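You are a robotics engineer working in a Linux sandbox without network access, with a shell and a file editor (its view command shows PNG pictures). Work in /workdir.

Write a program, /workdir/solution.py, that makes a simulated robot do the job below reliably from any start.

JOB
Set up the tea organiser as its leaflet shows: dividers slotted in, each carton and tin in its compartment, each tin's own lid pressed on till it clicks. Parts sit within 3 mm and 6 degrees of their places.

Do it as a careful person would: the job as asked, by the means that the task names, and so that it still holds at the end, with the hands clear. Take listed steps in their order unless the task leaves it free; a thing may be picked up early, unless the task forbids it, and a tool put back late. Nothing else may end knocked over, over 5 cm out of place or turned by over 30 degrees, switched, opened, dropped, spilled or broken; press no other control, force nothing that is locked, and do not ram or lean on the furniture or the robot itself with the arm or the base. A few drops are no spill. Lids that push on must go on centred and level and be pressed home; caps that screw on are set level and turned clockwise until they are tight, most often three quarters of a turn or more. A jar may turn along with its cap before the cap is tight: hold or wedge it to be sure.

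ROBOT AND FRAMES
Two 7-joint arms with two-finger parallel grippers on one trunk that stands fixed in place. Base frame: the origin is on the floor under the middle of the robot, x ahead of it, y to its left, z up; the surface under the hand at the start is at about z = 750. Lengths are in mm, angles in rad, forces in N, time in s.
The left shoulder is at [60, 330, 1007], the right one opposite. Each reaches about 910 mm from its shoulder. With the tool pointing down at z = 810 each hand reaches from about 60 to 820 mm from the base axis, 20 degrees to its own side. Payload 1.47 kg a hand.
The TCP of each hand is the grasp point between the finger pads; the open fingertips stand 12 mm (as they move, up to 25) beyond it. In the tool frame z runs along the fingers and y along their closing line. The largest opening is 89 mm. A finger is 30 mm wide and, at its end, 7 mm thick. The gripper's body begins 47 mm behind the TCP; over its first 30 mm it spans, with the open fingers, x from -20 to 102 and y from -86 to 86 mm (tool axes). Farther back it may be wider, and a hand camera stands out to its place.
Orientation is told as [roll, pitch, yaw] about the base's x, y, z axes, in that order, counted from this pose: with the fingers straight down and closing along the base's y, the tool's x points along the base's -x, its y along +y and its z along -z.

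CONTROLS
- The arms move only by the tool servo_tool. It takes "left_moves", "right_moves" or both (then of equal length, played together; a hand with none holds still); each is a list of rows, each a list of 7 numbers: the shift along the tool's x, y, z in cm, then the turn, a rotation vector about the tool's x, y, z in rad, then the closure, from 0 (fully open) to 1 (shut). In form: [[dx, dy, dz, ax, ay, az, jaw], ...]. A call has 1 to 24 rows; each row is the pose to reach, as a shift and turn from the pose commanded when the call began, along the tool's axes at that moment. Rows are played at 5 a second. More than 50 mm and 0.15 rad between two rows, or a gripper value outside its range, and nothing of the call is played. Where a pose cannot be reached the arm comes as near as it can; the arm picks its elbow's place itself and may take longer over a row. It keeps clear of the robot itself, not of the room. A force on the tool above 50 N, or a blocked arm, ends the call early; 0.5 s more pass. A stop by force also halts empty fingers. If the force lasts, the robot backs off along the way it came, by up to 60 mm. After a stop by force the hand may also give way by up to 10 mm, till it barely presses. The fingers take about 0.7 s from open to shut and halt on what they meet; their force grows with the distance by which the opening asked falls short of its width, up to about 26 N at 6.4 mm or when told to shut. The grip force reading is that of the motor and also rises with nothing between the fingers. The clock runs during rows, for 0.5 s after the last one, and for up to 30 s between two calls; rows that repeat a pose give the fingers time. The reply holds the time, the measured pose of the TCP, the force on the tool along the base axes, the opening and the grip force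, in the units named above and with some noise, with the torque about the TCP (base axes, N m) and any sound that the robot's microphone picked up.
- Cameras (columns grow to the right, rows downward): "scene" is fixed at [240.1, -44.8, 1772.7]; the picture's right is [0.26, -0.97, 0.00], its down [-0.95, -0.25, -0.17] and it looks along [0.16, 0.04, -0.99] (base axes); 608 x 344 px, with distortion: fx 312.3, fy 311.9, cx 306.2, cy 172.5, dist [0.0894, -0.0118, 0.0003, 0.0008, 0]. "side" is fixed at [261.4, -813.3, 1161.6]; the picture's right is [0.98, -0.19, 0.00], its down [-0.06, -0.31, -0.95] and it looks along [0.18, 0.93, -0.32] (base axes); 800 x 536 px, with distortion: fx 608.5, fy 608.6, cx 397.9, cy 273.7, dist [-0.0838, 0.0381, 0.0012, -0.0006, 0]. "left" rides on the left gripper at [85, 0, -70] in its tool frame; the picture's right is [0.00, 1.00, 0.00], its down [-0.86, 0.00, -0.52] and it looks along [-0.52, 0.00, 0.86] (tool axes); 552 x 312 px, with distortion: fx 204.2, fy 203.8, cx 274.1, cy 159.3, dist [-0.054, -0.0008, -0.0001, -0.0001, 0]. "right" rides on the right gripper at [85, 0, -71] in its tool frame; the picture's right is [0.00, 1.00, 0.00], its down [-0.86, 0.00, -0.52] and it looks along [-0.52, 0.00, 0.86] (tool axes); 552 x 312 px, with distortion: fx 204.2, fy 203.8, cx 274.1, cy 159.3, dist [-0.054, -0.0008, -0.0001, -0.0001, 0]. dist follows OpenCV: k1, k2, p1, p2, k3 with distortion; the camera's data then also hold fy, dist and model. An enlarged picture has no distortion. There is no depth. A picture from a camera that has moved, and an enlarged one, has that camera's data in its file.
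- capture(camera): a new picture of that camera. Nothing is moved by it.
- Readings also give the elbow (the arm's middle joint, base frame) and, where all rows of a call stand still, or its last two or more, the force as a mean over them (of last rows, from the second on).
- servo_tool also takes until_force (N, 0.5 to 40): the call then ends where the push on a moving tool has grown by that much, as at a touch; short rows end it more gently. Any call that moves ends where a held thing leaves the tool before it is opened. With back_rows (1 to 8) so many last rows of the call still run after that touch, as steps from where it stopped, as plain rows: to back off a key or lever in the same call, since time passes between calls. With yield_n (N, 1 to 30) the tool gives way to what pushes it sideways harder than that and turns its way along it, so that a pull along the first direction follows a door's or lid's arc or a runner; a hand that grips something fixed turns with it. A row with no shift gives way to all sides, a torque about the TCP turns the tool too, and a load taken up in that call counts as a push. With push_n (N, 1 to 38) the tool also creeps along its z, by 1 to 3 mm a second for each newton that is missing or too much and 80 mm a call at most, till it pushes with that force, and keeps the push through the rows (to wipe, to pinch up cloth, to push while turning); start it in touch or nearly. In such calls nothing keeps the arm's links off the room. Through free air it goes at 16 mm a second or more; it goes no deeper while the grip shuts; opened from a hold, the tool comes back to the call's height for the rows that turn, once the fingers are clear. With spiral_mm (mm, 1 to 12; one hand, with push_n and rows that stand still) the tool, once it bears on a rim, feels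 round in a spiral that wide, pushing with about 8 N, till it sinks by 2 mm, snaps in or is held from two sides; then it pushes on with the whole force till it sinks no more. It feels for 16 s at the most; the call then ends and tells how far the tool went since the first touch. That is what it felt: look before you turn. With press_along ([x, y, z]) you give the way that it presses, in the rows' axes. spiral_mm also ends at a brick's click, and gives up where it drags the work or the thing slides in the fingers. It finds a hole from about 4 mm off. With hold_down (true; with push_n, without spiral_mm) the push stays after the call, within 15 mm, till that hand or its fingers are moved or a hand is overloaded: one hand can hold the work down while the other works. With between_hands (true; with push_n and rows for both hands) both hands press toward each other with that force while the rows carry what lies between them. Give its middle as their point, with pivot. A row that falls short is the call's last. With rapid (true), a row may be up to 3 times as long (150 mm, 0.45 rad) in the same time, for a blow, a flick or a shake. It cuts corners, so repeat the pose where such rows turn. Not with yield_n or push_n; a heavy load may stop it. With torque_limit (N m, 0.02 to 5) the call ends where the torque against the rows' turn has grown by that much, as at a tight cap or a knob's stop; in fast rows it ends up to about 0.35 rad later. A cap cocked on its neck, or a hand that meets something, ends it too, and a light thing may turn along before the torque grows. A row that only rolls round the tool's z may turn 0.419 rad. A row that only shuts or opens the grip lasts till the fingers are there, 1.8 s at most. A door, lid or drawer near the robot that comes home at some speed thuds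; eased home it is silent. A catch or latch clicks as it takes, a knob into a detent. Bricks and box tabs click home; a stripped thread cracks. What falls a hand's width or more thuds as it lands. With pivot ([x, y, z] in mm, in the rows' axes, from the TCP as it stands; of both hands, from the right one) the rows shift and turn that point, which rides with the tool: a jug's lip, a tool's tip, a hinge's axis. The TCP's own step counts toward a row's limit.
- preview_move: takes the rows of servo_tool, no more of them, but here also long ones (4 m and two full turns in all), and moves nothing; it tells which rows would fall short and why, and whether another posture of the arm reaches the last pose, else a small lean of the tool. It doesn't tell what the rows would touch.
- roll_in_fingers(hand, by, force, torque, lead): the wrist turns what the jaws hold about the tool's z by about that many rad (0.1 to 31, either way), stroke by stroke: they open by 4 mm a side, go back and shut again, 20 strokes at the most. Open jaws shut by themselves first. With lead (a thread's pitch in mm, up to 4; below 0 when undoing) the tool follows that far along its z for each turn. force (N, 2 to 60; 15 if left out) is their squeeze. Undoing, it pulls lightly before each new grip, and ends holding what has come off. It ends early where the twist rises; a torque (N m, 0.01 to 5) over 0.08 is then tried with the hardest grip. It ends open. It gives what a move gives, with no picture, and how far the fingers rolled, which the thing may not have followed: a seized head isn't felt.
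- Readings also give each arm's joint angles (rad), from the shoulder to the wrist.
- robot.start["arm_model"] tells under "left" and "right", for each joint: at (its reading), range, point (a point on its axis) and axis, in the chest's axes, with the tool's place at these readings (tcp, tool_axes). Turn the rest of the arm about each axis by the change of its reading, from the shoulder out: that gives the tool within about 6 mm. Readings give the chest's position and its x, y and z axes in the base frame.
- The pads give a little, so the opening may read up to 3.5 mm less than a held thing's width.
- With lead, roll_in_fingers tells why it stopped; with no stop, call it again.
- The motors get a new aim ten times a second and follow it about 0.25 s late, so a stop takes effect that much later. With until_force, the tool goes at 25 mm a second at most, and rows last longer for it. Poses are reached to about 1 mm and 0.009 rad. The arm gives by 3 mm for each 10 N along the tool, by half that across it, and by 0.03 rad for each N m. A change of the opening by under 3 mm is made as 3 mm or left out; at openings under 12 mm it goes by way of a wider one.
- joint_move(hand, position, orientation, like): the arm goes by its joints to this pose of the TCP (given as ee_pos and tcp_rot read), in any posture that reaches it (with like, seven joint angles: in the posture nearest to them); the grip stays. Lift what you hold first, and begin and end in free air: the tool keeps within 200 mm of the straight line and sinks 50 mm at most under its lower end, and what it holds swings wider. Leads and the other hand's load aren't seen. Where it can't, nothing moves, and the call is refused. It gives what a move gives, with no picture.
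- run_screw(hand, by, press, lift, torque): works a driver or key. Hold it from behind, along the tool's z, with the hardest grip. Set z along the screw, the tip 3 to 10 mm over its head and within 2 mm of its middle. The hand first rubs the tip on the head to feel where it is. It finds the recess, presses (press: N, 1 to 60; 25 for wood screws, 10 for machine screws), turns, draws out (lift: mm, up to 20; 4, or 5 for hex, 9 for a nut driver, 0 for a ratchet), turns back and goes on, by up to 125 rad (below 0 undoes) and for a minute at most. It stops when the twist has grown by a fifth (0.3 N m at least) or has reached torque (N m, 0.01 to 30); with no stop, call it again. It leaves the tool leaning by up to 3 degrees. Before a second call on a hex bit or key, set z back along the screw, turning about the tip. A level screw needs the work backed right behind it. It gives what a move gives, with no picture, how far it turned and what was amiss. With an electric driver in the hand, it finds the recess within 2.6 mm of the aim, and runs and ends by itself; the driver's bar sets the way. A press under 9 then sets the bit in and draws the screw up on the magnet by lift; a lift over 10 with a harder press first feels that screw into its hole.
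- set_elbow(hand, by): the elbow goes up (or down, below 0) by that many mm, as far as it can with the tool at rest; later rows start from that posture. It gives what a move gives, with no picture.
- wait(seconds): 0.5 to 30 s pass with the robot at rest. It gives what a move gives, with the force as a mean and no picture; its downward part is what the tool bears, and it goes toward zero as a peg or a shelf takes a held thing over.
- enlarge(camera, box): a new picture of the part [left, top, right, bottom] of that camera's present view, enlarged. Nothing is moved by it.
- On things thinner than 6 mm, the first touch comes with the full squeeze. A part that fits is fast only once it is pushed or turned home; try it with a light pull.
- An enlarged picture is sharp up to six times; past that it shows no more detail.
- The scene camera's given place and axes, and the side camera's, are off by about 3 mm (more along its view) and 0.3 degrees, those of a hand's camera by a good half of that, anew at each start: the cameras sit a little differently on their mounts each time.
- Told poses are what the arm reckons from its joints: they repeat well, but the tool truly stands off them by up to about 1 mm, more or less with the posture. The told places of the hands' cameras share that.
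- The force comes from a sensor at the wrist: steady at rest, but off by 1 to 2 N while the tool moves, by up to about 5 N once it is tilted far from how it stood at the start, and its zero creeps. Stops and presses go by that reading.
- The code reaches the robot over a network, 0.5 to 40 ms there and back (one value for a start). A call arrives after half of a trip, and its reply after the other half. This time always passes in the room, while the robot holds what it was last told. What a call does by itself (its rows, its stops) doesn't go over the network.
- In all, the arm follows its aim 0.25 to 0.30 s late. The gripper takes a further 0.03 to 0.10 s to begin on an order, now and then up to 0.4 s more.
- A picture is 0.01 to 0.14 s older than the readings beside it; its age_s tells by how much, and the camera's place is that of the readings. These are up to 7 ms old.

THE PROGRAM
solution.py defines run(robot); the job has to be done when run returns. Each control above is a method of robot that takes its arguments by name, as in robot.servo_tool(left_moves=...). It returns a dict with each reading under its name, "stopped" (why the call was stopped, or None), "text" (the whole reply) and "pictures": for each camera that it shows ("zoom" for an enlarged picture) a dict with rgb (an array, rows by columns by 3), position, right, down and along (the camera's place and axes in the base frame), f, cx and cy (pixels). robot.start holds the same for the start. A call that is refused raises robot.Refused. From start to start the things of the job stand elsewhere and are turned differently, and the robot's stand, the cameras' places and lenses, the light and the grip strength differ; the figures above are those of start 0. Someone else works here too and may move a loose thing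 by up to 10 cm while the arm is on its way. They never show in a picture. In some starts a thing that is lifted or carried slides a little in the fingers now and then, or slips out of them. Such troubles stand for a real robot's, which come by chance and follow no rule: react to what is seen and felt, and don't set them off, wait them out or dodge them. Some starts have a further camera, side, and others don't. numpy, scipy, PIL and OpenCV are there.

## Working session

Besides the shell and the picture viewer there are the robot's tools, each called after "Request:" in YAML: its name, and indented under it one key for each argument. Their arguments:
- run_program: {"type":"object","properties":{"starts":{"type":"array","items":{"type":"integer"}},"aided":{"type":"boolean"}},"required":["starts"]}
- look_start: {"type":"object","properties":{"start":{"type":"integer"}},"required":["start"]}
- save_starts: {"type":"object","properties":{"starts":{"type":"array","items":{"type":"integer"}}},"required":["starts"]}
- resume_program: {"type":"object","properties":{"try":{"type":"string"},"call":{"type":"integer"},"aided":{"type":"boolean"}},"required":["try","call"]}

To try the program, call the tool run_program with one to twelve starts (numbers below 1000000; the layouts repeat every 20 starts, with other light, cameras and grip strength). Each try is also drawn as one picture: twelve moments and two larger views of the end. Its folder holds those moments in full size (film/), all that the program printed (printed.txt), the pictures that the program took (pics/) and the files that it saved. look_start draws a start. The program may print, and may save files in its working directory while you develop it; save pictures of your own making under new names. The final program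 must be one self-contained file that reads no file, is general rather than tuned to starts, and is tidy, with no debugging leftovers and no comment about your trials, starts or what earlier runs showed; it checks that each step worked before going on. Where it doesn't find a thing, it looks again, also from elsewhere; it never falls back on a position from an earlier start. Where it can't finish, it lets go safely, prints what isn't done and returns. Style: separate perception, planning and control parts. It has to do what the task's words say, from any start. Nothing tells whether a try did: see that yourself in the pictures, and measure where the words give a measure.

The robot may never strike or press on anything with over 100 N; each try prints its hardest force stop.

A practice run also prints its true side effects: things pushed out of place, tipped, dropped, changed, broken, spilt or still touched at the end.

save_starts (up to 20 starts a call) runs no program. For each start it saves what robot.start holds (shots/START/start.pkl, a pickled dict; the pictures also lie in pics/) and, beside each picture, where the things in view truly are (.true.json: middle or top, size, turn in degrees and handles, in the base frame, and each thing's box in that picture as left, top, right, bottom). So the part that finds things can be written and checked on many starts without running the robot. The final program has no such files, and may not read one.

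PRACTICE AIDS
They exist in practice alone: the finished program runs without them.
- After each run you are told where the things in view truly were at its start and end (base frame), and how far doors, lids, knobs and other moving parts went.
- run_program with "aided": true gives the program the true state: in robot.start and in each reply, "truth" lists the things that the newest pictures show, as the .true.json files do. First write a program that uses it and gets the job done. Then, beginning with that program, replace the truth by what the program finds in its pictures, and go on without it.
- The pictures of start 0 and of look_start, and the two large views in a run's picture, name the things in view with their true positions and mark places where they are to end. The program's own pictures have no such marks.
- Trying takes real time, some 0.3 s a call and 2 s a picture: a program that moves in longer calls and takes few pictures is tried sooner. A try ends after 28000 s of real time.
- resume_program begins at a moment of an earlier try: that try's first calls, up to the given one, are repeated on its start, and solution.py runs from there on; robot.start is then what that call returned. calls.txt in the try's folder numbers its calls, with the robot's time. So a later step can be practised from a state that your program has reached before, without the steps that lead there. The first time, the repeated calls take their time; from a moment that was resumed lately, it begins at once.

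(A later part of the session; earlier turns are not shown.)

```bash
cd /workdir && sed -n 1,400p src/c_perception.py
```

```text
from b_models import *
# ======================================================================================
# Perception
# ======================================================================================

WORK_AREA = np.array([(170.0, -440.0), (820.0, 420.0)])
STANDING = np.array([30, 30, 1.0, 0.002, 0.002, 0.5])     # how far a fit may stray from its guess
HELD = np.array([3, 3, 3, 0.02, 0.02, 0.02])
HELD_FAST = np.array([3, 3, 1, 1e-4, 1e-4, 0.02])
HELD_EDGE_ON = np.array([3, 1, 0.01, 1e-4, 1e-4, 0.02])
ANY_WAY = np.array([8, 8, 8, 0.2, 0.2, 0.2])
FLAT = np.array([8, 8, 1, 1e-4, 1e-4, 0.2])
FAR = 2000.0
GREYS = ('white', 'black', 'metal')
TABLE_TINT = np.array([0.09, -0.26])                      # log of red/green and blue/green


def ramp(value, low, high):
    return np.clip((value - low) / (high - low), 0, 1)


def colour_match(colour, tone):
    """From 0 to 1, how well tones (redness, blueness, lightness against the table's) fit a colour."""
    red, blue, light = np.moveaxis(tone, -1, 0)
    neutral = ramp(abs(red + 0.04), 0.13, 0.09) * ramp(abs(blue - 0.15), 0.23, 0.17)
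    dark = ramp(light - 2.2 * blue, -0.95, -1.15)
    warmth = red + 0.5 * blue                              # the same for a wood in light and in shade
    rules = {
        'red': lambda: ramp(red, 0.3, 0.42) * ramp(blue, -0.3, -0.2),
        'green': lambda: ramp(red, -0.15, -0.25) * ramp(blue, -0.02, -0.12),
        'blue': lambda: ramp(blue, 0.34, 0.42) * ramp(red, -0.1, -0.17),
        'yellow': lambda: ramp(blue, -0.35, -0.5) * ramp(abs(red - 0.12), 0.22, 0.14),
        'white': lambda: neutral * (1 - dark) * ramp(blue, 0.06, 0.11),
        'black': lambda: neutral * dark,
        'metal': lambda: neutral * ramp(blue, 0.06, 0.11),
        'walnut': lambda: ramp(abs(warmth - 0.2), 0.115, 0.085) * ramp(abs(blue + 0.12), 0.38, 0.3),
        'pine': lambda: ramp(abs(warmth - 0.072), 0.055, 0.032) * ramp(abs(blue + 0.14), 0.28, 0.2),
        'table': lambda: ramp(np.hypot(red, blue * 0.7), 0.11, 0.07) * ramp(light, -0.9, -0.7),
        'mat': lambda: ramp(np.hypot(red + 0.3, blue - 0.1), 0.14, 0.09) * ramp(light, -0.9, -0.7),
    }
    return rules[colour]()


class View:
    """One picture with its camera.  Blockers are bodies in front of the scene, such as the hand."""

    def __init__(self, picture, told=None, correction=np.zeros(6), blockers=(), table_tone=None):
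        axes = np.column_stack([picture['right'], picture['down'], picture['along']])
        self.told = told or Pose(picture['position'], Rotation.from_matrix(axes).as_matrix())
        self.camera = self.told.nudged(correction)
        self.focal = np.array([picture['f'], picture.get('fy', picture['f'])])
        self.centre = np.array([picture['cx'], picture['cy']])
        self.radial = np.asarray(picture.get('dist', (0.0, 0.0)))[:2]
        self.rgb = np.asarray(picture['rgb'], np.float32)
        self.size = np.array(self.rgb.shape[1::-1])
        self.blockers = list(blockers)
        self.table_tone = table_tone
        self._cache = {}

    def project(self, points, camera=None):
        camera = camera or self.camera
        local = (points - camera.p) @ camera.R
        flat = local[..., :2] / np.maximum(local[..., 2:], 1e-3)
        r2 = np.minimum((flat ** 2).sum(axis=-1, keepdims=True), 4.0)
        return self.centre + self.focal * flat * (1 + self.radial[0] * r2 + self.radial[1] * r2 ** 2)

    def pixels_per_mm(self, point):
        return self.focal[0] / max(30.0, (point - self.camera.p) @ self.camera.R[:, 2])

    def contains(self, pixels, margin=2):
        return ((pixels >= margin) & (pixels <= self.size - 1 - margin)).all(axis=-1)

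    def sees(self, points, solids=()):
        seen = self.contains(self.project(points), 4)
        for solid in (*self.blockers, *solids):
            seen[seen] = solid.entry(self.camera.p, points[seen]) > 1
        return seen

    @staticmethod
    def sample(image, pixels):
        table = pixels.reshape(len(pixels), -1, 2).astype(np.float32)
        values = cv2.remap(image, table, None, cv2.INTER_LINEAR, borderMode=cv2.BORDER_REPLICATE)
        return values.reshape(pixels.shape[:-1] + image.shape[2:])

    def cached(self, key, make):
        if key not in self._cache:
            self._cache[key] = make()
        return self._cache[key]

    def raw_tone(self):
        red, green, blue = np.log(cv2.GaussianBlur(self.rgb, (0, 0), 0.8) + 2).transpose(2, 0, 1)
        return np.dstack([red - green, blue - green, np.maximum(np.maximum(red, blue), green)])

    def measure_table_tone(self):
        """The commonest table-like tone of the work area, which takes out the camera's cast."""
        spots = grid(np.arange(280, 680, 6.0), np.arange(-230, 280, 6.0), [TABLE]).reshape(-1, 3)
        tones = self.sample(self.raw_tone(), self.project(spots[self.sees(spots)]))
        tones = tones[tones[:, 2] > np.percentile(tones[:, 2], 45)]
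        tint = TABLE_TINT
        for radius in (0.16, 0.1, 0.06, 0.05):
            gaps = np.linalg.norm(tones[:, :2] - tint, axis=1)
            near = tones[gaps <= max(radius, gaps.min())]
            tint = np.median(near[:, :2], axis=0)
        return np.array([*tint, np.median(near[:, 2]) - max(tint[0], 0)], np.float32)

    def mask(self, colour):
        tone = self.cached('tone', lambda: self.cached('raw', self.raw_tone) - self.table_tone)
        return self.cached(colour, lambda: colour_match(colour, tone).astype(np.float32))

    def surface(self, part):
        """Which pixels look like the part."""
        mask = self.mask(part.colour)
        return np.maximum(mask, self.mask('metal')) if part.kind == 'tin' else mask

    def depth(self, solids):
        """For each pixel, the depth of the nearest of the solids, or FAR."""
        coarse = grid(np.arange(0, self.size[1] + 3, 3.0), np.arange(0, self.size[0] + 3, 3.0))
        bent = flat = (coarse[..., ::-1] - self.centre) / self.focal
        for _ in range(5):
            r2 = (flat ** 2).sum(axis=-1, keepdims=True)
            flat = bent / (1 + self.radial[0] * r2 + self.radial[1] * r2 ** 2)
        ends = self.camera @ (FAR * np.dstack([flat, np.ones(flat.shape[:2])]))
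        depth = (FAR * first_hit(solids, self.camera.p, ends)).astype(np.float32)
        return depth.repeat(3, axis=0).repeat(3, axis=1)[1:self.size[1] + 1, 1:self.size[0] + 1]

    def silhouette(self, solids):
        return (self.depth(solids) < FAR).astype(np.float32)

    def clear(self, pixels):
        """Whether the pixels show the scene, being in the picture and not behind a blocker."""
        blocked = self.cached('blocked', lambda: self.silhouette(self.blockers))
        return self.contains(pixels) & (self.sample(blocked, pixels) < 0.5)

    def edge_field(self, blur):
        """The direction of edges as a doubled angle, about equally strong for all clear edges."""
        def make():
            smooth = np.log(cv2.GaussianBlur(self.rgb, (0, 0), max(0.7, 0.6 * blur)) + 20)
            dy, dx = np.gradient(smooth, axis=(0, 1))
            xx, yy, xy = (dx * dx).sum(axis=2), (dy * dy).sum(axis=2), (dx * dy).sum(axis=2)
            floor = (0.07 / max(1.0, 0.6 * blur)) ** 2
            return cv2.GaussianBlur(np.dstack([xx - yy, 2 * xy]) / (xx + yy + floor)[..., None],
                                    (0, 0), 0.6 * blur)
        return self.cached(('edges', blur), make)


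def frame_around(view, pixels):
    """The box of the view's picture to enlarge so that it shows the pixels."""
    low, high = np.maximum(pixels.min(axis=0), 0), np.minimum(pixels.max(axis=0), view.size)
    size = view.size * np.clip(((high - low) / view.size).max(), 1 / 6, 1.0)
    corner = np.clip((low + high - size) / 2, 0, view.size - size)
    return [int(v) for v in (*corner, *(corner + size))]


# ---- Fitting a shape's edges to pictures ---------------------------------------------

@dataclass
class Fit:
    pose: Pose
    support: float            # the share of the edges in sight that the pictures bear out
    count: int                # how many edge samples were in sight


def visible_edges(view, shape, pose, solids):
    """The shape's edge samples in sight (own frame), their pixels and their normals in the picture."""
    eye = pose.inverse() @ view.camera.p
    edges = shape.outline(eye)
    own = [solid.placed(pose, -0.25) for solid in shape.solids]
    rays = edges[:, :3] - eye
    end_on = abs((rays * edges[:, 3:]).sum(axis=1)) > 0.98 * np.linalg.norm(rays, axis=1)
    edges = edges[view.sees(pose @ edges[:, :3], [*own, *solids]) & ~end_on]
    pixels = view.project(pose @ edges[:, :3])
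    run = view.project(pose @ (edges[:, :3] + 0.5 * edges[:, 3:])) - pixels
    run /= np.linalg.norm(run, axis=1, keepdims=True) + 1e-9
    return edges[:, :3], pixels, np.c_[-run[:, 1], run[:, 0]]


def nearest_edges(view, pixels, normals, reach):
    """The offset along each normal to the likeliest edge within reach, and that edge's strength."""
    steps = np.arange(-np.ceil(reach) - 2, np.ceil(reach) + 2.1, 0.5)
    runs = np.c_[normals[:, 1], -normals[:, 0]]
    taps = (pixels[:, None, None] + normals[:, None, None] * steps[:, None, None]
            + runs[:, None, None] * np.arange(-2, 2.1)[:, None])
    profile = view.sample(view.rgb, taps).mean(axis=2)
    slope = 2 * ndimage.gaussian_filter1d(profile, 1.3, axis=1, order=1, mode='nearest')
    slope = np.linalg.norm(slope, axis=2)
    strength = slope / (profile.mean(axis=2) + 30)
    peaks = (slope == ndimage.maximum_filter1d(slope, 3, axis=1)) & (abs(steps) <= reach + 0.25)
    merit = np.sqrt(strength) * peaks * np.exp(-0.5 * (steps / reach) ** 2)
    rows, best = np.arange(len(pixels)), np.clip(merit.argmax(axis=1), 1, len(steps) - 2)
    before, at, after = (slope[rows, best + k] for k in (-1, 0, 1))
    fraction = np.clip(0.5 * (before - after) / np.minimum(before - 2 * at + after, -1e-6), -1, 1)
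    return steps[best] + 0.5 * fraction, (strength * peaks)[rows, best]


def edge_equations(view, shape, pose, solids, reach_mm):
    """Weighted linear equations for twists of the part and of the camera, and which edges agree."""
    points, pixels, normals = visible_edges(view, shape, pose, solids)
    if len(points) == 0:
        return np.zeros((0, 12)), np.zeros(0), np.zeros(0, bool)
    scale = view.pixels_per_mm(pose @ shape.middle)
    reach = max(1.5, reach_mm * scale)
    offsets, strength = nearest_edges(view, pixels, normals, reach)
    columns = []
    for k, twist in enumerate(np.tile(np.diag([0.01] * 3 + [1e-4] * 3), (2, 1))):
        moved = (view.project(pose.nudged(twist) @ points) if k < 6
                 else view.project(pose @ points, view.camera.nudged(twist)))
        columns.append(((moved - pixels) * normals).sum(axis=1) / twist.max())
    weights = np.sqrt(ramp(strength, 0.015, 0.08) / (1 + (offsets / (0.35 * reach)) ** 2))
    agreeing = (strength > 0.025) & (abs(offsets) < max(1.0, 0.5 * scale))
    return np.column_stack(columns) * weights[:, None], offsets * weights, agreeing


def refine(shape, guess, views, solids=(), freedom=STANDING, reaches=(2.5, 1.5, 1.0, 0.6, 0.6)):
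    """Moves the guess until the shape's edges lie on the pictures' edges."""
    pose = guess
    prior = np.kron(np.eye(2), turn(-UP * guess.yaw) @ guess.R) / freedom[:, None]
    for reach in reaches:
        found = [edge_equations(view, shape, pose, solids, reach) for view in views]
        slopes, offsets, agreeing = (np.concatenate(column) for column in zip(*found))
        system = np.vstack([slopes[:, :6], prior])
        wanted = np.r_[offsets, -prior @ guess.twist_to(pose)]
        pose = pose.nudged(np.linalg.lstsq(system, wanted, rcond=None)[0])
    return Fit(pose, agreeing.mean() if len(agreeing) else 0.0, len(agreeing))


def best_of(shape, poses, shifts, views, solids, step):
    """Of the poses, each tried at every shift, the one whose edges best meet those in the pictures."""
    best_score, best = -np.inf, poses[0]
    for pose in poses:
        scores, count = np.zeros(len(shifts)), 20
        for view in views:
            points, _, normals = visible_edges(view, shape, pose, solids)
            if len(points) == 0:
                continue
            blur = 2.0 ** np.round(np.log2(np.clip(0.7 * step * view.pixels_per_mm(pose.p), 1, 8)))
            doubled = np.c_[normals[:, 0] ** 2 - normals[:, 1] ** 2, 2 * normals.prod(axis=1)]
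            pixels = view.project(pose @ points + shifts[:, None])
            scores += (view.sample(view.edge_field(blur), pixels) * doubled).sum(axis=(1, 2))
            count += len(points)
        if scores.max() / count > best_score:
            best_score, best = scores.max() / count, pose.shifted(shifts[scores.argmax()])
    return best


def locate(shape, guess, views, solids=(), reach=8.0, swing=0.05, freedom=STANDING):
    """Finds a part that stands within reach (mm) and swing (rad) of the guess."""
    step = max(1.5, reach / 6)
    span = np.arange(-np.ceil(reach / step), np.ceil(reach / step) + 0.5) * step
    turns = int(np.ceil(swing * shape.size[0] / 2 / step)) if shape.symmetry else 0
    poses = [Pose(guess.p, turn(UP * angle) @ guess.R)
             for angle in np.linspace(-swing, swing, 2 * turns + 1) * bool(turns)]
    start = best_of(shape, poses, grid(span, span, [0.0]).reshape(-1, 3), views, solids, step)
    fits = [refine(shape, pose, views, solids, freedom) for pose in (guess, start)]
    return max(fits, key=lambda fit: fit.support)


def divider_end(shape, pose, view):
    """How far beyond its expected place the end of a divider's top lies, the end next to the camera."""
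    length, _, height = shape.size
    side = np.sign((pose.inverse() @ view.camera.p)[0])
    beyond = np.arange(-15, 15, 0.1)
    strip = grid(side * (length / 2 + beyond), np.linspace(-1.5, 1.5, 13), [height])[:, :, 0]
    profile = np.log(view.sample(view.rgb, view.project(pose @ strip)).mean(axis=1) + 30)
    change = np.linalg.norm(ndimage.gaussian_filter1d(profile, 5, axis=0, order=1), axis=1)
    peaks = np.flatnonzero((change == ndimage.maximum_filter1d(change, 9))
                           & (change > max(0.01, 0.33 * change.max())))
    return side * beyond[peaks[0]] if len(peaks) else 0.0


def locate_held(shape, guess, tool, views):
    """Finds a part in the fingers, where it may have slid along the pads or swung between them."""
    if shape.kind == 'divider':
        start = guess @ Pose((divider_end(shape, guess, views[-1]), 0, 0))
        return refine(shape, start, views, freedom=HELD_EDGE_ON, reaches=(1.0, 0.6, 0.4, 0.4))
    kept = refine(shape, guess, views, freedom=HELD_FAST)
    if kept.support > 0.92:
        return kept
    sideways, load = np.outer(np.arange(-6, 6.1, 0.75), tool.R[:, 0]), tool.inverse() @ guess
    fits = []
    for drop in np.arange(-3, 19, 3.0):
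        poses = [tool.nudged([0, 0, drop, 0, swing, 0]) @ load for swing in np.arange(-4, 5) * 0.035]
        start = best_of(shape, poses, sideways, views, (), 1.0)
        fits.append(refine(shape, start, views, freedom=HELD))
    slid = max(fits, key=lambda fit: fit.support)
    return slid if slid.support > kept.support + 0.05 else kept


def calibrate(shape, pose, views, solids):
    """The error of a hand camera's told mounting, from views of one part with the wrist turned."""
    freedom = np.array([30, 30, 0.05, 0.002, 0.002, 0.5, 1.0, 1.0, 1.5, 0.002, 0.002, 0.002])
    guess, correction = pose, np.zeros(6)
    sightings = [locate(shape, pose, [view], solids).pose for view in views]
    for reach in (1.5, 1.0, 1.0, 0.6, 0.6):
        system = [np.diag(1 / freedom)]
        wanted = [-np.r_[guess.twist_to(pose), correction] / freedom]
        for view, seen in zip(views, sightings or [pose] * len(views)):
            slopes, offsets, _ = edge_equations(view, shape, seen, solids, reach)
            system.append(slopes)
            wanted.append(offsets + slopes[:, :6] @ pose.twist_to(seen))
        step = np.linalg.lstsq(np.vstack(system), np.concatenate(wanted), rcond=None)[0]
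        pose, correction, sightings = pose.nudged(step[:6]), correction + step[6:], None
        for view in views:
            view.camera = view.told.nudged(correction)
    return correction, refine(shape, pose, views, solids, reaches=(0.6,))


def align(view, part):
    """Shifts a fixed camera's told place so that its picture shows the part where it is."""
    fit = locate(part.shape, part.pose, [view], reach=12.0, freedom=STANDING * (1, 1, 0.01, 1, 1, 1))
    view.camera = view.camera.shifted(part.pose.p - fit.pose.p)


# ---- Searching the table ---------------------------------------------------------------

def plan_view(views, images, covers, xs, ys, z):
    """What the views' images show, on average, at a level plane.  What is covered is left out."""
    spots = grid(xs, ys, [z])[:, :, 0]
    total, count = np.zeros(spots.shape[:2]), np.zeros(spots.shape[:2])
    for view, image, cover in zip(views, images, covers):
        pixels = view.project(spots)
        clear = view.clear(pixels) & (view.sample(cover, pixels) < 0.5)
        total += view.sample(image, pixels) * clear
        count += clear
    return (total / np.maximum(count, 1)).astype(np.float32)


def footprint_kernel(shape, yaw, cell):
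    """A filter that answers to the shape's footprint with a clear margin around it."""
    half = np.array(shape.size[:2]) / 2
    span = np.arange(-(np.hypot(*half) + 14) // cell, (np.hypot(*half) + 14) // cell + 2)
    span = (span - span.mean()) * cell
    local = grid(span, span) @ turn(UP * yaw)[:2, :2]
    outside = (abs(local) - half).max(axis=2) if shape.symmetry else np.linalg.norm(local, axis=2) - half[0]
    core, margin = outside < -2, (outside > 3) & (outside < 14)
    return (core / core.sum() - margin / margin.sum()).astype(np.float32)


def proposals(part, views, area, solids, table, count):
    """The likeliest poses of a part in the area: where its colour fills its form at every height."""
    shape, cell = part.shape, 4.0
    reach = np.hypot(*shape.size[:2]) / 2 + 14
    xs, ys = (np.arange(low - reach, high + reach, cell) for low, high in area.T)
    surfaces = [view.surface(part) for view in views]
    covers = [view.silhouette(solids) * (1 - surface) for view, surface in zip(views, surfaces)]
    levels = TABLE + shape.size[2] * np.array([0.1, 0.5, 0.95])
    filled = np.min([plan_view(views, surfaces, covers, xs, ys, z) for z in levels], axis=0)
    yaws = np.arange(0, shape.symmetry, 12 / shape.size[0]) if shape.symmetry else [0.0]
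    scores = np.array([cv2.filter2D(filled, -1, footprint_kernel(shape, yaw, cell)) for yaw in yaws])
    score = scores.max(axis=0)
    if shape.kind == 'tin':
        wall = plan_view(views, [view.mask(part.colour) for view in views], covers, xs, ys, levels[0])
        score *= ramp(ndimage.uniform_filter(wall, 11), 0.0, 0.25)
    spots = grid(xs, ys)
    score *= ((spots >= area[0]) & (spots <= area[1])).all(axis=2)
    feet = grid(xs, ys, [TABLE + 3])[:, :, 0]
    score *= table.distance(feet) < 45
    for solid in solids:
        score *= solid.distance(feet) > 15
    poses = []
    while len(poses) < count and score.max() > 0.1:
        i, j = np.unravel_index(score.argmax(), score.shape)
        poses.append(Pose.level(xs[i], ys[j], TABLE, yaws[scores[:, i, j].argmax()]))
        score[np.linalg.norm(spots - spots[i, j], axis=2) < 28] = 0
    return poses


def colour_share(part, pose, views, solids=()):
    """The share of the part's surface in sight that has its colour (of a tin: its wall's)."""
    length, width, height = part.shape.size
    if part.kind == 'tin':
        points = np.vstack([circle(26.0, z, 24) for z in (12, 20, 52, 55)])
        normals = points * (1, 1, 0) / 26.0
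    else:
        inset = np.linspace(-0.3, 0.3, 5)
        points = grid(inset * length, inset * width, [height]).reshape(-1, 3)
        normals = np.tile(UP, (len(points), 1))
    points, normals = pose @ points, normals @ pose.R.T
    own = [solid.placed(pose, -0.25) for solid in part.shape.solids]
    matching, total = 0.0, 1e-6
    for view in views:
        rays = view.camera.p - points
        facing = np.maximum((rays * normals).sum(axis=1), 0) / np.linalg.norm(rays, axis=1)
        weights = facing ** 3 * view.sees(points, [*own, *solids])
        matching += weights @ view.sample(view.mask(part.colour), view.project(points))
        total += weights.sum()
    return matching / total


def search(part, views, area, solids, table):
    """The best fit of a part that stands on the table within the area, or None."""
    best, best_merit = None, 0.2
    for guess in proposals(part, views, area, solids, table, 8):
        fit = locate(part.shape, guess, views, solids, reach=14.0, swing=24 / part.shape.size[0])
        merit = fit.support * min(1.0, colour_share(part, fit.pose, views, solids) / 0.3)
        if merit > best_merit:
            best, best_merit = fit, merit
        if best_merit > 0.75:
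            break
    return best
```

```bash
cd /workdir && sed -n 400,790p src/c_perception.py; cat tools/x_debug.py
```

```text
def with_leaflet(filled, voxels, feet):
    """The filled voxels, with a wedge in place of the leaflet's board.  It has the largest of the feet."""
    patches, _ = ndimage.label(ndimage.binary_dilation(feet, iterations=2))
    board = feet & (patches == np.bincount(patches.ravel(), feet.ravel()).argmax())
    front_x, front_y = voxels[board.argmax(axis=0), np.arange(board.shape[1]), 0][board.any(axis=0), :2].T
    if len(front_y) < 50:
        return filled
    slant, offset = siegelslopes(front_x, front_y)
    edge = front_y[abs(front_x - offset - slant * front_y) < 8]
    if len(edge) < 50:
        return filled
    x, y, z = np.moveaxis(voxels, -1, 0)
    behind = x - offset - slant * y
    zone = (behind > -25) & (edge[0] - 15 < y) & (y < edge[-1] + 15)
    return np.where(zone, z - TABLE < LEAFLET_SLOPE * behind, filled)


# ---- Searching for a part that may lie any way up, on anything ---------------------------

class Relief:
    """A map of the greatest height of the obstacles within some distance."""
    CELL = 5.0
    CORNERS = WORK_AREA + [[-250], [250]]

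    def __init__(self, obstacles, distance):
        heights = np.full((np.ptp(self.CORNERS, axis=0) / self.CELL + 1).astype(int), TABLE)
        np.maximum.at(heights, self.cells(obstacles), obstacles[:, 2])
        span = np.arange(-(distance // self.CELL), distance // self.CELL + 1) * self.CELL
        disc = np.hypot(span[:, None], span) <= distance + 2
        self.heights = ndimage.maximum_filter(heights, footprint=disc)

    def cells(self, points):
        cells = np.round((np.clip(points[..., :2], *self.CORNERS) - self.CORNERS[0]) / self.CELL).astype(int)
        return cells[..., 0], cells[..., 1]

    def at(self, points):
        return self.heights[self.cells(points)]


class Evidence:
    """What the views say about where a part lies among the rest of the scene."""
    CELL = 2.0

    def __init__(self, part, views, area, scene):
        self.shape, self.views, self.area = part.shape, views, area
        others = scene.known(part)
        solids = [solid for other in others for solid in other.solids()]
        self.depths = [view.depth([*solids, *view.blockers]) for view in views]
        colours = [part.colour, 'metal'] if part.shape.barrel else [part.colour]
        self.votes = [self.vote(view, colours, others, scene.table) for view in views]
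        self.corner = area[0] - 100
        self.heights = self.ground(np.array([self.corner, area[1] + 100]), solids, scene)
        length, width, height = part.shape.size
        self.spacing = np.sqrt((length * width + (length + width) * height) / 60)
        points, self.normals = part.shape.skin(self.spacing)
        self.points = points - part.shape.middle
        self.bare = points[:, 2] > (part.shape.barrel[2] if part.shape.barrel else np.inf)
        self.blur(self.spacing)

    def ground(self, area, solids, scene):
        """A map of the heights on which a part could rest.  It falls away beyond the table,
        and leaves no room where other things stand."""
        spots = grid(*(np.arange(low, high, self.CELL) for low, high in area.T), [TABLE])[:, :, 0]
        heights = TABLE + 1e5 * (1 - first_hit(solids, spots.mean(axis=(0, 1)) + UP * 1e5, spots))
        taken = ndimage.minimum_filter(Relief(scene.clutter, 10.0).at(spots), 21) > TABLE + 35
        beyond = np.maximum(scene.table.distance(spots) - 45, 0)
        return ndimage.minimum_filter(heights, 2) - beyond + 300 * taken

    @staticmethod
    def vote(view, colours, others, table):
        """Per pixel and colour: 1 for that colour, -1 for the table or a known part, between for all else.
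        Beyond the table's top, greys tell nothing: they are the floor's colours too."""
        explained = np.maximum(view.mask('table'), view.mask('mat'))
        for other in others:
            explained = np.maximum(explained, view.silhouette(other.solids()) * view.surface(other))
        top = Solid(np.vstack([table.normals, UP, -UP]), np.r_[table.offsets, TABLE, 1 - TABLE])
        on_top = view.silhouette([top])
        masks = np.dstack([view.mask(colour) * (on_top if colour in GREYS else 1) for colour in colours])
        return masks - 0.1 * (1 - masks) - 0.9 * explained[..., None]

    def blur(self, width):
        middle = np.array([*self.area.mean(axis=0), TABLE])
        self.blurred = [cv2.GaussianBlur(vote, (0, 0), max(0.5, width * view.pixels_per_mm(middle)))
                        for view, vote in zip(self.views, self.votes)]

    def votes_at(self, points, bare=False):
        """For each view, its votes for the points, coloured or bare; 0 for those that it does not show."""
        for view, vote, depth in zip(self.views, self.blurred, self.depths):
            pixels = view.project(points)
            shown = (points - view.camera.p) @ view.camera.R[:, 2] < view.sample(depth, pixels) + 3
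            votes = view.sample(vote, pixels).reshape(*shown.shape, -1)
            yield view, np.where(bare, votes[..., -1], votes[..., 0]) * (shown & view.contains(pixels))

    def gaps(self, points):
        """How high the points are over the table or the known part under them."""
        cells = np.round((points[..., :2] - self.corner) / self.CELL).astype(int)
        cells = np.clip(cells, 0, np.array(self.heights.shape) - 1)
        return points[..., 2] - self.heights[cells[..., 0], cells[..., 1]]

    def merit(self, middles, axes):
        """For each pose: the votes over its outline's area, less for sinking in or floating."""
        points = middles[:, None] + self.points @ axes.transpose(0, 2, 1)
        total = 0.0
        for view, votes in self.votes_at(points, self.bare):
            toward = (unit(view.camera.p - middles)[:, None] @ axes)[:, 0]
            total = total + (votes * np.maximum(toward @ self.normals.T, 0)).sum(axis=1)
        typical = len(self.views) * np.linalg.norm(self.normals, axis=1).sum() / 4
        gaps = self.gaps(points)
        return (total / typical - 0.15 * np.clip(-gaps - 1.5, 0, 10).mean(axis=1)
                - 0.02 * np.maximum(gaps.min(axis=1) - self.spacing / 2, 0))

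    def merit_of(self, pose):
        return self.merit((pose @ self.shape.middle)[None], pose.R[None])[0]


def likely_poses(shape, evidence, count):
    """Poses that fit the evidence, found by scattering many and improving the best at random."""
    random = np.random.default_rng(0)
    spots = random.uniform((*evidence.area[0], TABLE), (*evidence.area[1], TABLE + 150), (400, 400, 3))
    backing = sum(votes for _, votes in evidence.votes_at(spots)) - 0.01 * abs(evidence.gaps(spots) - 20)
    middles = spots.reshape(-1, 3)[np.argsort(-backing.ravel())[:2000]].repeat(10, axis=0)
    stances = Rotation.create_group('O').as_matrix()[random.integers(24, size=len(middles))]
    leans = random.normal(size=middles.shape) * (0.4, 0.4, 0) * random.integers(2, size=(len(middles), 1))
    axes = turn(leans) @ turn(np.outer(random.uniform(0, 2 * np.pi, len(middles)), UP)) @ stances
    merits = np.concatenate(list(map(evidence.merit, np.split(middles, 10), np.split(axes, 10))))
    radius = np.linalg.norm(shape.size) / 2
    for step, keep in ((10.0, 160), (6.0, 100), (3.5, 50), (2.0, 25), (1.0, 12)):
        kept = distinct(shape, middles, axes, merits, keep, 2 * step + 4)
        middles, axes, rows = middles[kept], axes[kept], np.arange(len(kept))
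        evidence.blur(max(step / 2, evidence.spacing / 5))
        for _ in range(8):
            moves = random.normal(size=(len(kept), 16, 6)) * step * random.random((len(kept), 16, 1))
            moves[:, 0] = 0
            middles = (middles[:, None] + moves[..., :3]).reshape(-1, 3)
            levers = np.sqrt(radius ** 2 - np.square(shape.size) / 4)
            axes = axes.repeat(16, axis=0) @ turn(moves[..., 3:].reshape(-1, 3) / levers)
            merits = evidence.merit(middles, axes)
            best = merits.reshape(-1, 16).argmax(axis=1) + 16 * rows
            middles, axes, merits = middles[best], axes[best], merits[best]
    return [Pose(middles[k] - axes[k] @ shape.middle, axes[k])
            for k in distinct(shape, middles, axes, merits, count, 4.0)]


def distinct(shape, middles, axes, merits, count, gap):
    """The indices of the best poses that differ from each other by about the gap."""
    halves = np.array(shape.size) / 2
    spreads = (axes * halves) @ axes.transpose(0, 2, 1)
    features = np.c_[middles, spreads.reshape(-1, 9)]
    merits, kept = merits.copy(), []
    while len(kept) < count and np.isfinite(merits.max()):
        kept.append(merits.argmax())
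        merits[np.linalg.norm(features - features[kept[-1]], axis=1) < gap] = -np.inf
    return kept


def mark_contrast(shape, pose, views, solids):
    """How clearly the shape's marks show where the pose puts them."""
    first, second, normals = shape.marks.transpose(1, 0, 2)
    first, second, normals = pose @ first, pose @ second, normals @ pose.R.T
    contrast, total = 0.0, 0.5
    for view in views:
        weights = np.maximum((unit(view.camera.p - first) * normals).sum(axis=1), 0) ** 4
        weights *= view.sees(first, solids) & view.sees(second, solids)
        colours = [np.log(view.sample(view.rgb, view.project(points)) + 20) for points in (first, second)]
        contrast += weights @ np.linalg.norm(colours[0] - colours[1], axis=1)
        total += weights.sum()
    return contrast / total


def right_way_up(shape, pose, evidence, solids):
    """The pose or its upside-down twin, by what shows of the part; in doubt the more upright one."""
    def likelihood(twin):
        if shape.barrel:
            return evidence.merit_of(twin)
        return mark_contrast(shape, twin, evidence.views, solids) + 0.1 * twin.R[2, 2]

    return max(pose, pose @ Pose(2 * shape.middle, np.diag([1, -1, -1])), key=likelihood)


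def laid_flat(shape, pose, evidence):
    """The pose, turned the shortest way onto a face or its round wall, and set on what is just under it."""
    up = pose.R[2]
    face = max(np.eye(3) if shape.symmetry else (UP, unit(up * (1, 1, 0))), key=lambda face: abs(face @ up))
    hinge = np.cross(pose.R @ face * np.sign(face @ up), UP)
    axes = turn(unit(hinge) * np.arcsin(np.linalg.norm(hinge))) @ pose.R
    flat = Pose(pose @ shape.middle - axes @ shape.middle, axes)
    gap = evidence.gaps(flat @ shape.points).min()
    return flat.shifted(-UP * gap * (abs(gap) < 8))


def search_any_way(part, views, area, scene, guesses):
    """The pose of a part in the area, however it lies, or None.  Lying flat is taken as likelier."""
    shape, evidence, solids = part.shape, Evidence(part, views, area, scene), scene.solids(part)
    spans = [np.arange(-reach, reach + 1, 2.0) for reach in (22 if shape.kind == 'divider' else 6, 6, 6)]
    offsets = grid(*spans).reshape(-1, 3)
    options = []
    for pose in [*guesses, *likely_poses(shape, evidence, 5)]:
        pose = right_way_up(shape, pose, evidence, solids)
        pose = refine(shape, pose, views, solids, ANY_WAY, (5.0, 3.5, 2.5, 2.5)).pose
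        for start, freedom, odds in ((pose, ANY_WAY, 1.0), (laid_flat(shape, pose, evidence), FLAT, 1.1)):
            start = best_of(shape, [start], offsets @ start.R.T, views, solids, 2.0)
            fit = refine(shape, right_way_up(shape, start, evidence, solids), views, solids, freedom)
            options.append((odds * fit.support * evidence.merit_of(fit.pose), fit.pose))
    merit, pose = max(options, key=lambda option: option[0])
    gap = (pose @ shape.points)[:, 2].min() - TABLE
    return pose.shifted(-UP * gap * (gap < 2.0)) if merit > 0.1 else None


# ---- Markings ----------------------------------------------------------------------------

def patch_contrast(view, patch, surround, solids):
    """How much each column of points in the patch differs in hue from its column in the surround."""
    points = np.concatenate([patch, surround], axis=1)
    seen = view.sees(points.reshape(-1, 3), solids).reshape(points.shape[:2]).all(axis=1)
    tones = view.sample(view.cached('raw', view.raw_tone), view.project(points))[..., :2]
    inside, outside = np.split(tones, [patch.shape[1]], axis=1)
    return np.linalg.norm(inside.mean(axis=1) - outside.mean(axis=1), axis=1), seen


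def plate_contrast(pose, views, solids):
    """How clearly a name plate stands out on the organiser's front wall; 0 if none sees that wall."""
    patch = grid(np.arange(-20, 21, 4.0), [-70.8], [14, 21, 28]).reshape(1, -1, 3)
    surround = grid([-70, -60, -50, 50, 60, 70], [-70.8], [14, 21, 28]).reshape(1, -1, 3)
    contrasts = [0.0]
    for view in views:
        ray = pose.inverse() @ view.camera.p - patch[0].mean(axis=0)
        contrast, seen = patch_contrast(view, pose @ patch, pose @ surround, solids)
        if seen[0] and -ray[1] > 0.15 * np.linalg.norm(ray):
            contrasts.append(contrast[0])
    return max(contrasts)


def read_label(pose, views, solids):
    """The likeliest yaw at which a tin's label is its front, and whether the views settle it."""
    count = 240
    outward = circle(1, 0, count)
    evidence = np.zeros(count)
    for view, bands in product(views, ([(26.5, 27.5), (19, 21)], [(44.5, 45.5), (51, 53)])):
        patch, surround = (pose.p + 26.0 * outward[:, None] + np.outer(levels, UP) for levels in bands)
        toward = (view.camera.p - pose.p) * (1, 1, 0)
        contrast, seen = patch_contrast(view, patch, surround, solids)
        facing = outward @ toward > 0.72 * np.linalg.norm(toward)
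        evidence += (ramp(contrast, 0.08, 0.2) - 0.5) * (seen & facing)
    angles = np.arange(count) * 2 * np.pi / count
    scores = (abs(wrap(angles[:, None] - angles)) < LABEL_SPAN) @ evidence
    middle = np.angle(np.exp(1j * angles[scores > scores.max() - 0.7]).sum())
    rivals = abs(wrap(angles - middle)) > 0.12
    return middle + np.pi / 2, scores.max() > scores[rivals].max() + 2.5


# ---- The scene ---------------------------------------------------------------------------

class Scene:
    """What is known of the table: the kit's parts, and the tops of whatever else stands about."""

    def __init__(self):
        self.organiser = Part('organiser', organiser_shape(), 'walnut')
        self.stand = Part('stand', stand_shape(), 'black')
        self.steps = leaflet_steps(self.organiser)
        self.parts = [self.organiser, self.stand, *(part for step in self.steps for part in step)]
        self.table = None         # the space over the table top, as a solid
        self.clutter = np.zeros((0, 3))

    def of_kind(self, *kinds):
        return [part for kind in kinds for part in self.parts if part.kind == kind]

    def known(self, *without):
        return [part for part in self.parts if part.pose and part not in without]

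    def solids(self, *without):
        return [solid for part in self.known(*without) for solid in part.solids(-0.25)]

    def obstacles(self, *without):
        return np.vstack([self.clutter, *(part.pose @ part.shape.points for part in self.known(*without))])

    def move(self, part, pose):
        """Gives the part a new pose, and so all that rests in it."""
        for rider in self.parts:
            if rider.holder is part:
                self.move(rider, pose @ (part.pose.inverse() @ rider.pose))
        part.pose = pose

    def close(self, lid):
        """Once a lid has clicked, it and its tin are one part, which is known by the lid."""
        tin = lid.home
        lid.closed = tin.closed = True
        lid.home = lid.holder = tin.home
        lid.place = tin.place @ Pose(lid.place.p, tin.pose.R.T @ lid.pose.R)

    def sight(self, part, views):
        """Looks for an upright part close to where it should be.  Returns whether it is there.
        Shade and glare may hide a colour; on the bare table a whole outline is proof enough."""
        solids = self.solids(part)
        fit = locate(part.shape, part.pose, views, solids, 8.0, 16 / part.shape.size[0])
        coloured = part.kind not in ('lid', 'carton') or colour_share(part, fit.pose, views, solids) > 0.2
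        outlined = part.holder is None and fit.support > 0.9
        if fit.support < 0.55 or fit.count < 20 or not (coloured or outlined):
            return False
        if part.kind != 'divider' or part.holder is not part.home:      # else its grooves tell its place
            self.move(part, fit.pose.levelled(part.pose.p[2]))
        return True

    def find(self, part, views, area=WORK_AREA):
        """Searches the area for a part that stands on the table."""
        riders = [other for other in self.parts if other.holder is part]
        fit = search(part, views, area, self.solids(part, *riders), self.table)
        if fit is None or fit.support < 0.5:
            return False
        yaw = fit.pose.yaw
        if part.pose and part.shape.symmetry:
            yaw = part.pose.yaw + wrap(yaw - part.pose.yaw, part.shape.symmetry)
        self.move(part, Pose.level(*fit.pose.p[:2], TABLE, yaw))
        return True

    def refind(self, part, views, area):
        """Finds a part that may have been moved, alone or with its holder, or that may have fallen."""
        if part.home is None:
            return self.sight(part, views) or self.find(part, views, area)
        base = part.holder and (part.holder.holder or part.holder)
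        if base and self.refind(base, views, area) and self.sight(part, views):
            return True
        self.sight(self.organiser, views)
        guesses = [part.pose, part.home.pose @ part.place]
        pose = search_any_way(part, views, area, self, guesses)
        if pose is None:
            return False
        part.pose, part.holder, part.label_read = pose, None, False
        if part.at_home(2.5 if part.kind == 'divider' else 7.0, 0.2):
            part.pose, part.holder = pose.levelled((part.home.pose @ part.place).p[2]), part.home
        return True

    def recheck(self, parts, views, area):
        """Brings up to date those of the parts that stand on the table in the area."""
        for part in parts:
            inside = ((area[0] < part.pose.p[:2]) & (part.pose.p[:2] < area[1])).all()
            if inside and part.holder is None and part.upright and not self.sight(part, views):
                self.find(part, views, area)

    def find_dividers(self, views):
        """Tells which of the stand's three slots holds the long divider."""
        long, *short = self.of_kind('divider')
        slots = [self.stand.pose @ Pose((0, k * STAND_PITCH, STAND_FLOOR)) for k in (-1, 0, 1)]
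        slots.sort(key=lambda slot: np.linalg.norm(slot.p - self.organiser.pose.p))
        supports = [refine(long.shape, slot, views, self.solids(long, *short)).support for slot in slots]
        slots.insert(0, slots.pop(int(np.argmax(supports))))
        for divider, slot in zip([long, *short], slots):
            divider.pose, divider.holder = slot, self.stand

    def find_front(self, views):
        """Turns the organiser's frame so that its front is the wall with the name plate."""
        poses = [self.organiser.pose @ Pose.level(0, 0, 0, yaw) for yaw in (0, np.pi)]
        contrasts = [plate_contrast(pose, views, self.solids()) for pose in poses]
        self.organiser.pose = poses[int(np.argmax(contrasts))]
        return max(contrasts) > max(0.12, 2 * min(contrasts))

    def find_table(self, views):
        """Outlines the table top, as far as it lies in the work area."""
        xs, ys = (np.arange(low - 60, high + 60, 5.0) for low, high in WORK_AREA.T)
        masks = [view.mask('table') for view in views]
        share = plan_view(views, masks, [0 * mask for mask in masks], xs, ys, TABLE)
        patches, _ = ndimage.label(ndimage.binary_opening(share > 0.65, iterations=2))
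        sizes = np.bincount(patches.ravel())
        sides = ConvexHull(grid(xs, ys)[(patches > 0) & (sizes[patches] > 0.05 * sizes[1:].max())]).equations
        self.table = Solid(sides * (1, 1, 0), -sides[:, 2])

    def map_clutter(self, views):
        """Marks the space over the table through which hardly any view shows the table."""
        cell, layer = 5.0, 13.0
        voxels = grid(*(np.arange(low, high + 60, cell) for low, high in WORK_AREA.T),
                      TABLE + np.arange(0, 105, layer))
        bare, count = np.zeros((2, *voxels.shape[:3]))
        for view in views:
            pixels = view.project(voxels)
            known = view.silhouette([solid for part in self.known() for solid in part.solids(4.0)])
            telling = view.clear(pixels) & (view.sample(known, pixels) < 0.5)
            bare += telling * view.sample(np.maximum(view.mask('table'), view.mask('mat')), pixels)
            count += telling
        filled = bare < 0.3 * count
        inland = self.table.distance(voxels[:, :, 0]) < -15
        feet = ndimage.binary_opening(filled[:, :, 1] & inland, iterations=2)
        filled &= ndimage.binary_dilation(feet, iterations=2)[..., None]
        filled = with_leaflet(np.maximum.accumulate(filled[..., ::-1], axis=2)[..., ::-1], voxels, feet)
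        self.clutter = voxels[filled & ~ndimage.binary_erosion(filled)] + UP * layer / 2
import pickle, traceback, sys, time as _time
np.set_printoptions(precision=2,suppress=True,linewidth=200)
LOG=[];TRACE=[];CTX={'n':0}
def tr(*a): TRACE.append('%d t%.0f '%(CTX['n'],CTX.get('clock',0))+' '.join(str(x) for x in a))
def ps(p): return None if p is None else '(%.1f %.1f %.1f|%.1f t%.1f)'%(*p.p,np.degrees(p.yaw),np.degrees(np.arccos(np.clip(p.R[2,2],-1,1))))
def fmt(x):
    if isinstance(x,Pose): return ps(x)
    if isinstance(x,Part): return x.name+str(ps(x.pose))
    if isinstance(x,Fit): return 'fit%s s%.2f n%d'%(ps(x.pose),x.support,x.count)
    if isinstance(x,Plan): return 'plan %s w%.0f gap %.1f grip%s dir%s'%('RL'[x.arm.side>0],x.width,x.gap,ps(x.grip),x.grip.R[:,2])
    if isinstance(x,Hand): return x.name
    if isinstance(x,(float,np.floating)): return '%.2f'%x
    if isinstance(x,tuple): return ' '.join(fmt(y) for y in x)
    if isinstance(x,(bool,np.bool_,str,int,type(None),np.ndarray)): return str(x)
    return ''
def spy(owner,name):
    f=owner[name] if isinstance(owner,dict) else getattr(owner,name)
    def g(*a,**k):
        try: r=f(*a,**k)
        except Setback as e: tr(name,*[fmt(x) for x in a if isinstance(x,(Part,Hand))],'SETBACK',e);raise
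        tr(name,*[fmt(x) for x in a if isinstance(x,(Part,Hand))],'->',fmt(r));return r
    if isinstance(owner,dict): owner[name]=g
    else: setattr(owner,name,staticmethod(g) if isinstance(vars(owner)[name],staticmethod) else g)
class Proxy:
    def __init__(s,r): s.r=r;s.start=r.start;s.Refused=r.Refused
    def __getattr__(s,n):
        def g(**k):
            fake=n=='servo_tool' and CTX.get('drop') and CTX['drop'](k)
            try: r=getattr(s.r,n)(**k)
            except s.Refused as e: tr('SETBACK refused',n,k.get('position'),str(e)[:200]);raise
            if fake: r['stopped']='(harness) the held thing left the tool'
            CTX['n']+=1;CTX['clock']=r.get('clock',0);CTX['truth']=r.get('truth',CTX.get('truth'))
            if n in('servo_tool','joint_move'):
                h=k.get('hand') or ('left' if 'left_moves' in k else 'right');t=r['text'];i=t.lower().find('heard')
                tr('  ',n[0],h[0],len(k.get(h+'_moves',[])),{a:b for a,b in k.items() if a[-5:]!='moves' and n[0]=='s'} or '',r[h+'_ee_pos'],r[h+'_tcp_rot'],'w',r[h+'_grip_width'],'F',r[h+'_contact_force'],r[h+'_moment'],'q',np.round(r[h+'_joint angles'],1)[[0,1,2,6]],'OUT' if 'out of reach' in t else '',(r['stopped'] or '')[:110],t[i:i+90].split('\n')[0] if i>=0 else '')
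                CTX.setdefault('texts',{})[CTX['n']]=t
            return r
        return g
_View=View.__init__
def _vi(s,*a,**k):
    _View(s,*a,**k);s.call=CTX['n'];s.hand=None;s.tag='';LOG.append(s)
    if len(LOG)>12: LOG[-12]._cache={}
    if len(LOG)>45: LOG[-45].rgb=LOG[-45].rgb.astype(np.uint8);LOG[-45]._cache={}
View.__init__=_vi
_look=Hand.look
def _lk(s,*a,**k):
    v=_look(s,*a,**k);v.hand=s.name;v.tool=s.pose;v.tag=sys._getframe(1).f_code.co_name;v.truth=CTX.get('truth');v.load=s.load and (s.load.p,s.load.R);return v
Hand.look=_lk
def dump():
    out=[]
    for v in LOG:
        d=dict(v.__dict__);d.update(rgb=v.rgb.astype(np.uint8),told=(v.told.p,v.told.R),camera=(v.camera.p,v.camera.R),_cache={},blockers=[(b.normals,b.offsets) for b in v.blockers])
        if 'tool' in d:d['tool']=(v.tool.p,v.tool.R)
        out.append(d)
    pickle.dump((out,CTX.get('truth0')),open('log.pkl','wb'));pickle.dump(CTX.get('texts'),open('texts.pkl','wb'));pickle.dump(CTX.get('cases'),open('cases.pkl','wb'))
    open('trace.txt','w').write('\n'.join(TRACE)+'\n')
for n in ('sight','find','find_front'): spy(Scene,n)
for n in [k for k in vars(Job) if k[0]!='_' and k not in('hand_for','hand_of','other','hand_near','loaded_hand','overview','seat_pose','sighted_seat_pose','next_move','measure_load','finish','work')]: spy(Job,n)
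for n in ('locate_held','calibrate','read_label','plan_move','plan_rescue','plan_set_down','plan_handover'): spy(globals(),n)
_steer=Hand.steer
def _st(hand,misfit,*a):
    def m():
        e=misfit();tr('   misfit',e*[1,1,1,1e3,1e3,1e3]);return e
    return _steer(hand,m,*a)
Hand.steer=_st
_nm=Job.next_move
def nm(s,part):
    try: return _nm(s,part)
    except Setback as e: tr('MOVE FAILED',part.name,e);raise
Job.next_move=nm
_rf=Scene.refind
def rf(s,part,views,area):
    pk=lambda p:p and (p.p,p.R)
    case=dict(calls=[v.call for v in views],part=part.name,area=area,poses={q.name:pk(q.pose) for q in s.parts},holders={q.name:q.holder and q.holder.name for q in s.parts},table=(s.table.normals,s.table.offsets),clutter=s.clutter,truth=CTX.get('truth'))
    t0=_time.process_time();r=_rf(s,part,views,area);c=part.pose@part.shape.middle;t=truth_of(part,c)
    tr('REFIND',fmt(part),r,'in',part.holder and part.holder.name,'%.0fs'%(_time.process_time()-t0),*(['err',(c-t['centre']).round(1),'true',t['centre'],t.get('yaw'),t.get('tilt')] if t else []))
    case['found']=pk(part.pose) if r else None;CTX.setdefault('cases',[]).append(case);return r
Scene.refind=rf
def truth_of(part,near):
    words=part.name.split();ts=[t for t in CTX.get('truth') or [] if (part.kind=='divider' and ' '.join(words[-2:]) in t['name']) or (part.kind!='divider' and words[0] in t['name'] and t['name'].endswith(words[-1]))]
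    return min(ts,key=lambda t:np.linalg.norm(t['centre']-near)) if ts else None
_ml=Job.measure_load
def ml(hand):
    part=hand.part;before=hand.load;r=_ml(hand);c=hand.pose@hand.load@part.shape.middle;t=truth_of(part,c)
    tr('   LOAD',part.name,'change',(before.twist_to(hand.load)*[1,1,1,57,57,57]).round(1),*(['err',(c-t['centre']).round(1),'tilt',t['tilt'],round(np.degrees((hand.pose@hand.load).tilt),1)] if t else []));return r
Job.measure_load=staticmethod(ml)
def grade(T):
    o=[t for t in T if t['name']=='tea organiser'][0];O=Pose.level(*o['centre'][:2],0,np.radians(o['yaw'])).inverse();out=[];worst=[0,0]
    want={'long divider':(0,0,774,0,180),'short divider':(32.5,0,774,90,180),'sugar carton':(-65,32.5,800,0,90),'stirrer carton':(0,32.5,812,0,90),'sweetener carton':(65,32.5,790,0,90)}
    for c,x in(('red',-65),('green',0),('blue',65)): want[c+' tea tin']=(x,-32.5,789,0,360);want[c+' tin lid']=(x,-32.5,819,0,1e-6)
    for t in T:
        if t['name'] in want:
            *p,yaw,per=want[t['name']];q=O@t['centre']
            if t['name'][:5]=='short': q[0]=abs(q[0])
            d=np.linalg.norm(q-p);a=max(abs(wrap(t['yaw']-o['yaw']-yaw,per)),t['tilt']);worst=np.maximum(worst,(d,a));out.append(t['name'])
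            if d>2.2 or a>3.5: print('OFF',t['name'],(q-p).round(1),a)
    print('GRADE n',len(out),'worst %.1f mm %.0f deg'%tuple(worst))
_run=run
def run(robot):
    CTX['truth0']=robot.start.get('truth');t=_time.time()
    try:
        _run(Proxy(robot))
        if CTX['truth0']: grade(robot.capture(camera='scene')['truth'])
    except Exception: print(traceback.format_exc()[-400:])
    finally: dump();print(*[x[:130].replace('MOVE FAILED ','') for x in TRACE if 'FAILED' in x][:5],sep='\n');print('calls',CTX['n'],'setbacks',sum('FAILED' in x for x in TRACE),'real %.0f'%(_time.time()-t))
```

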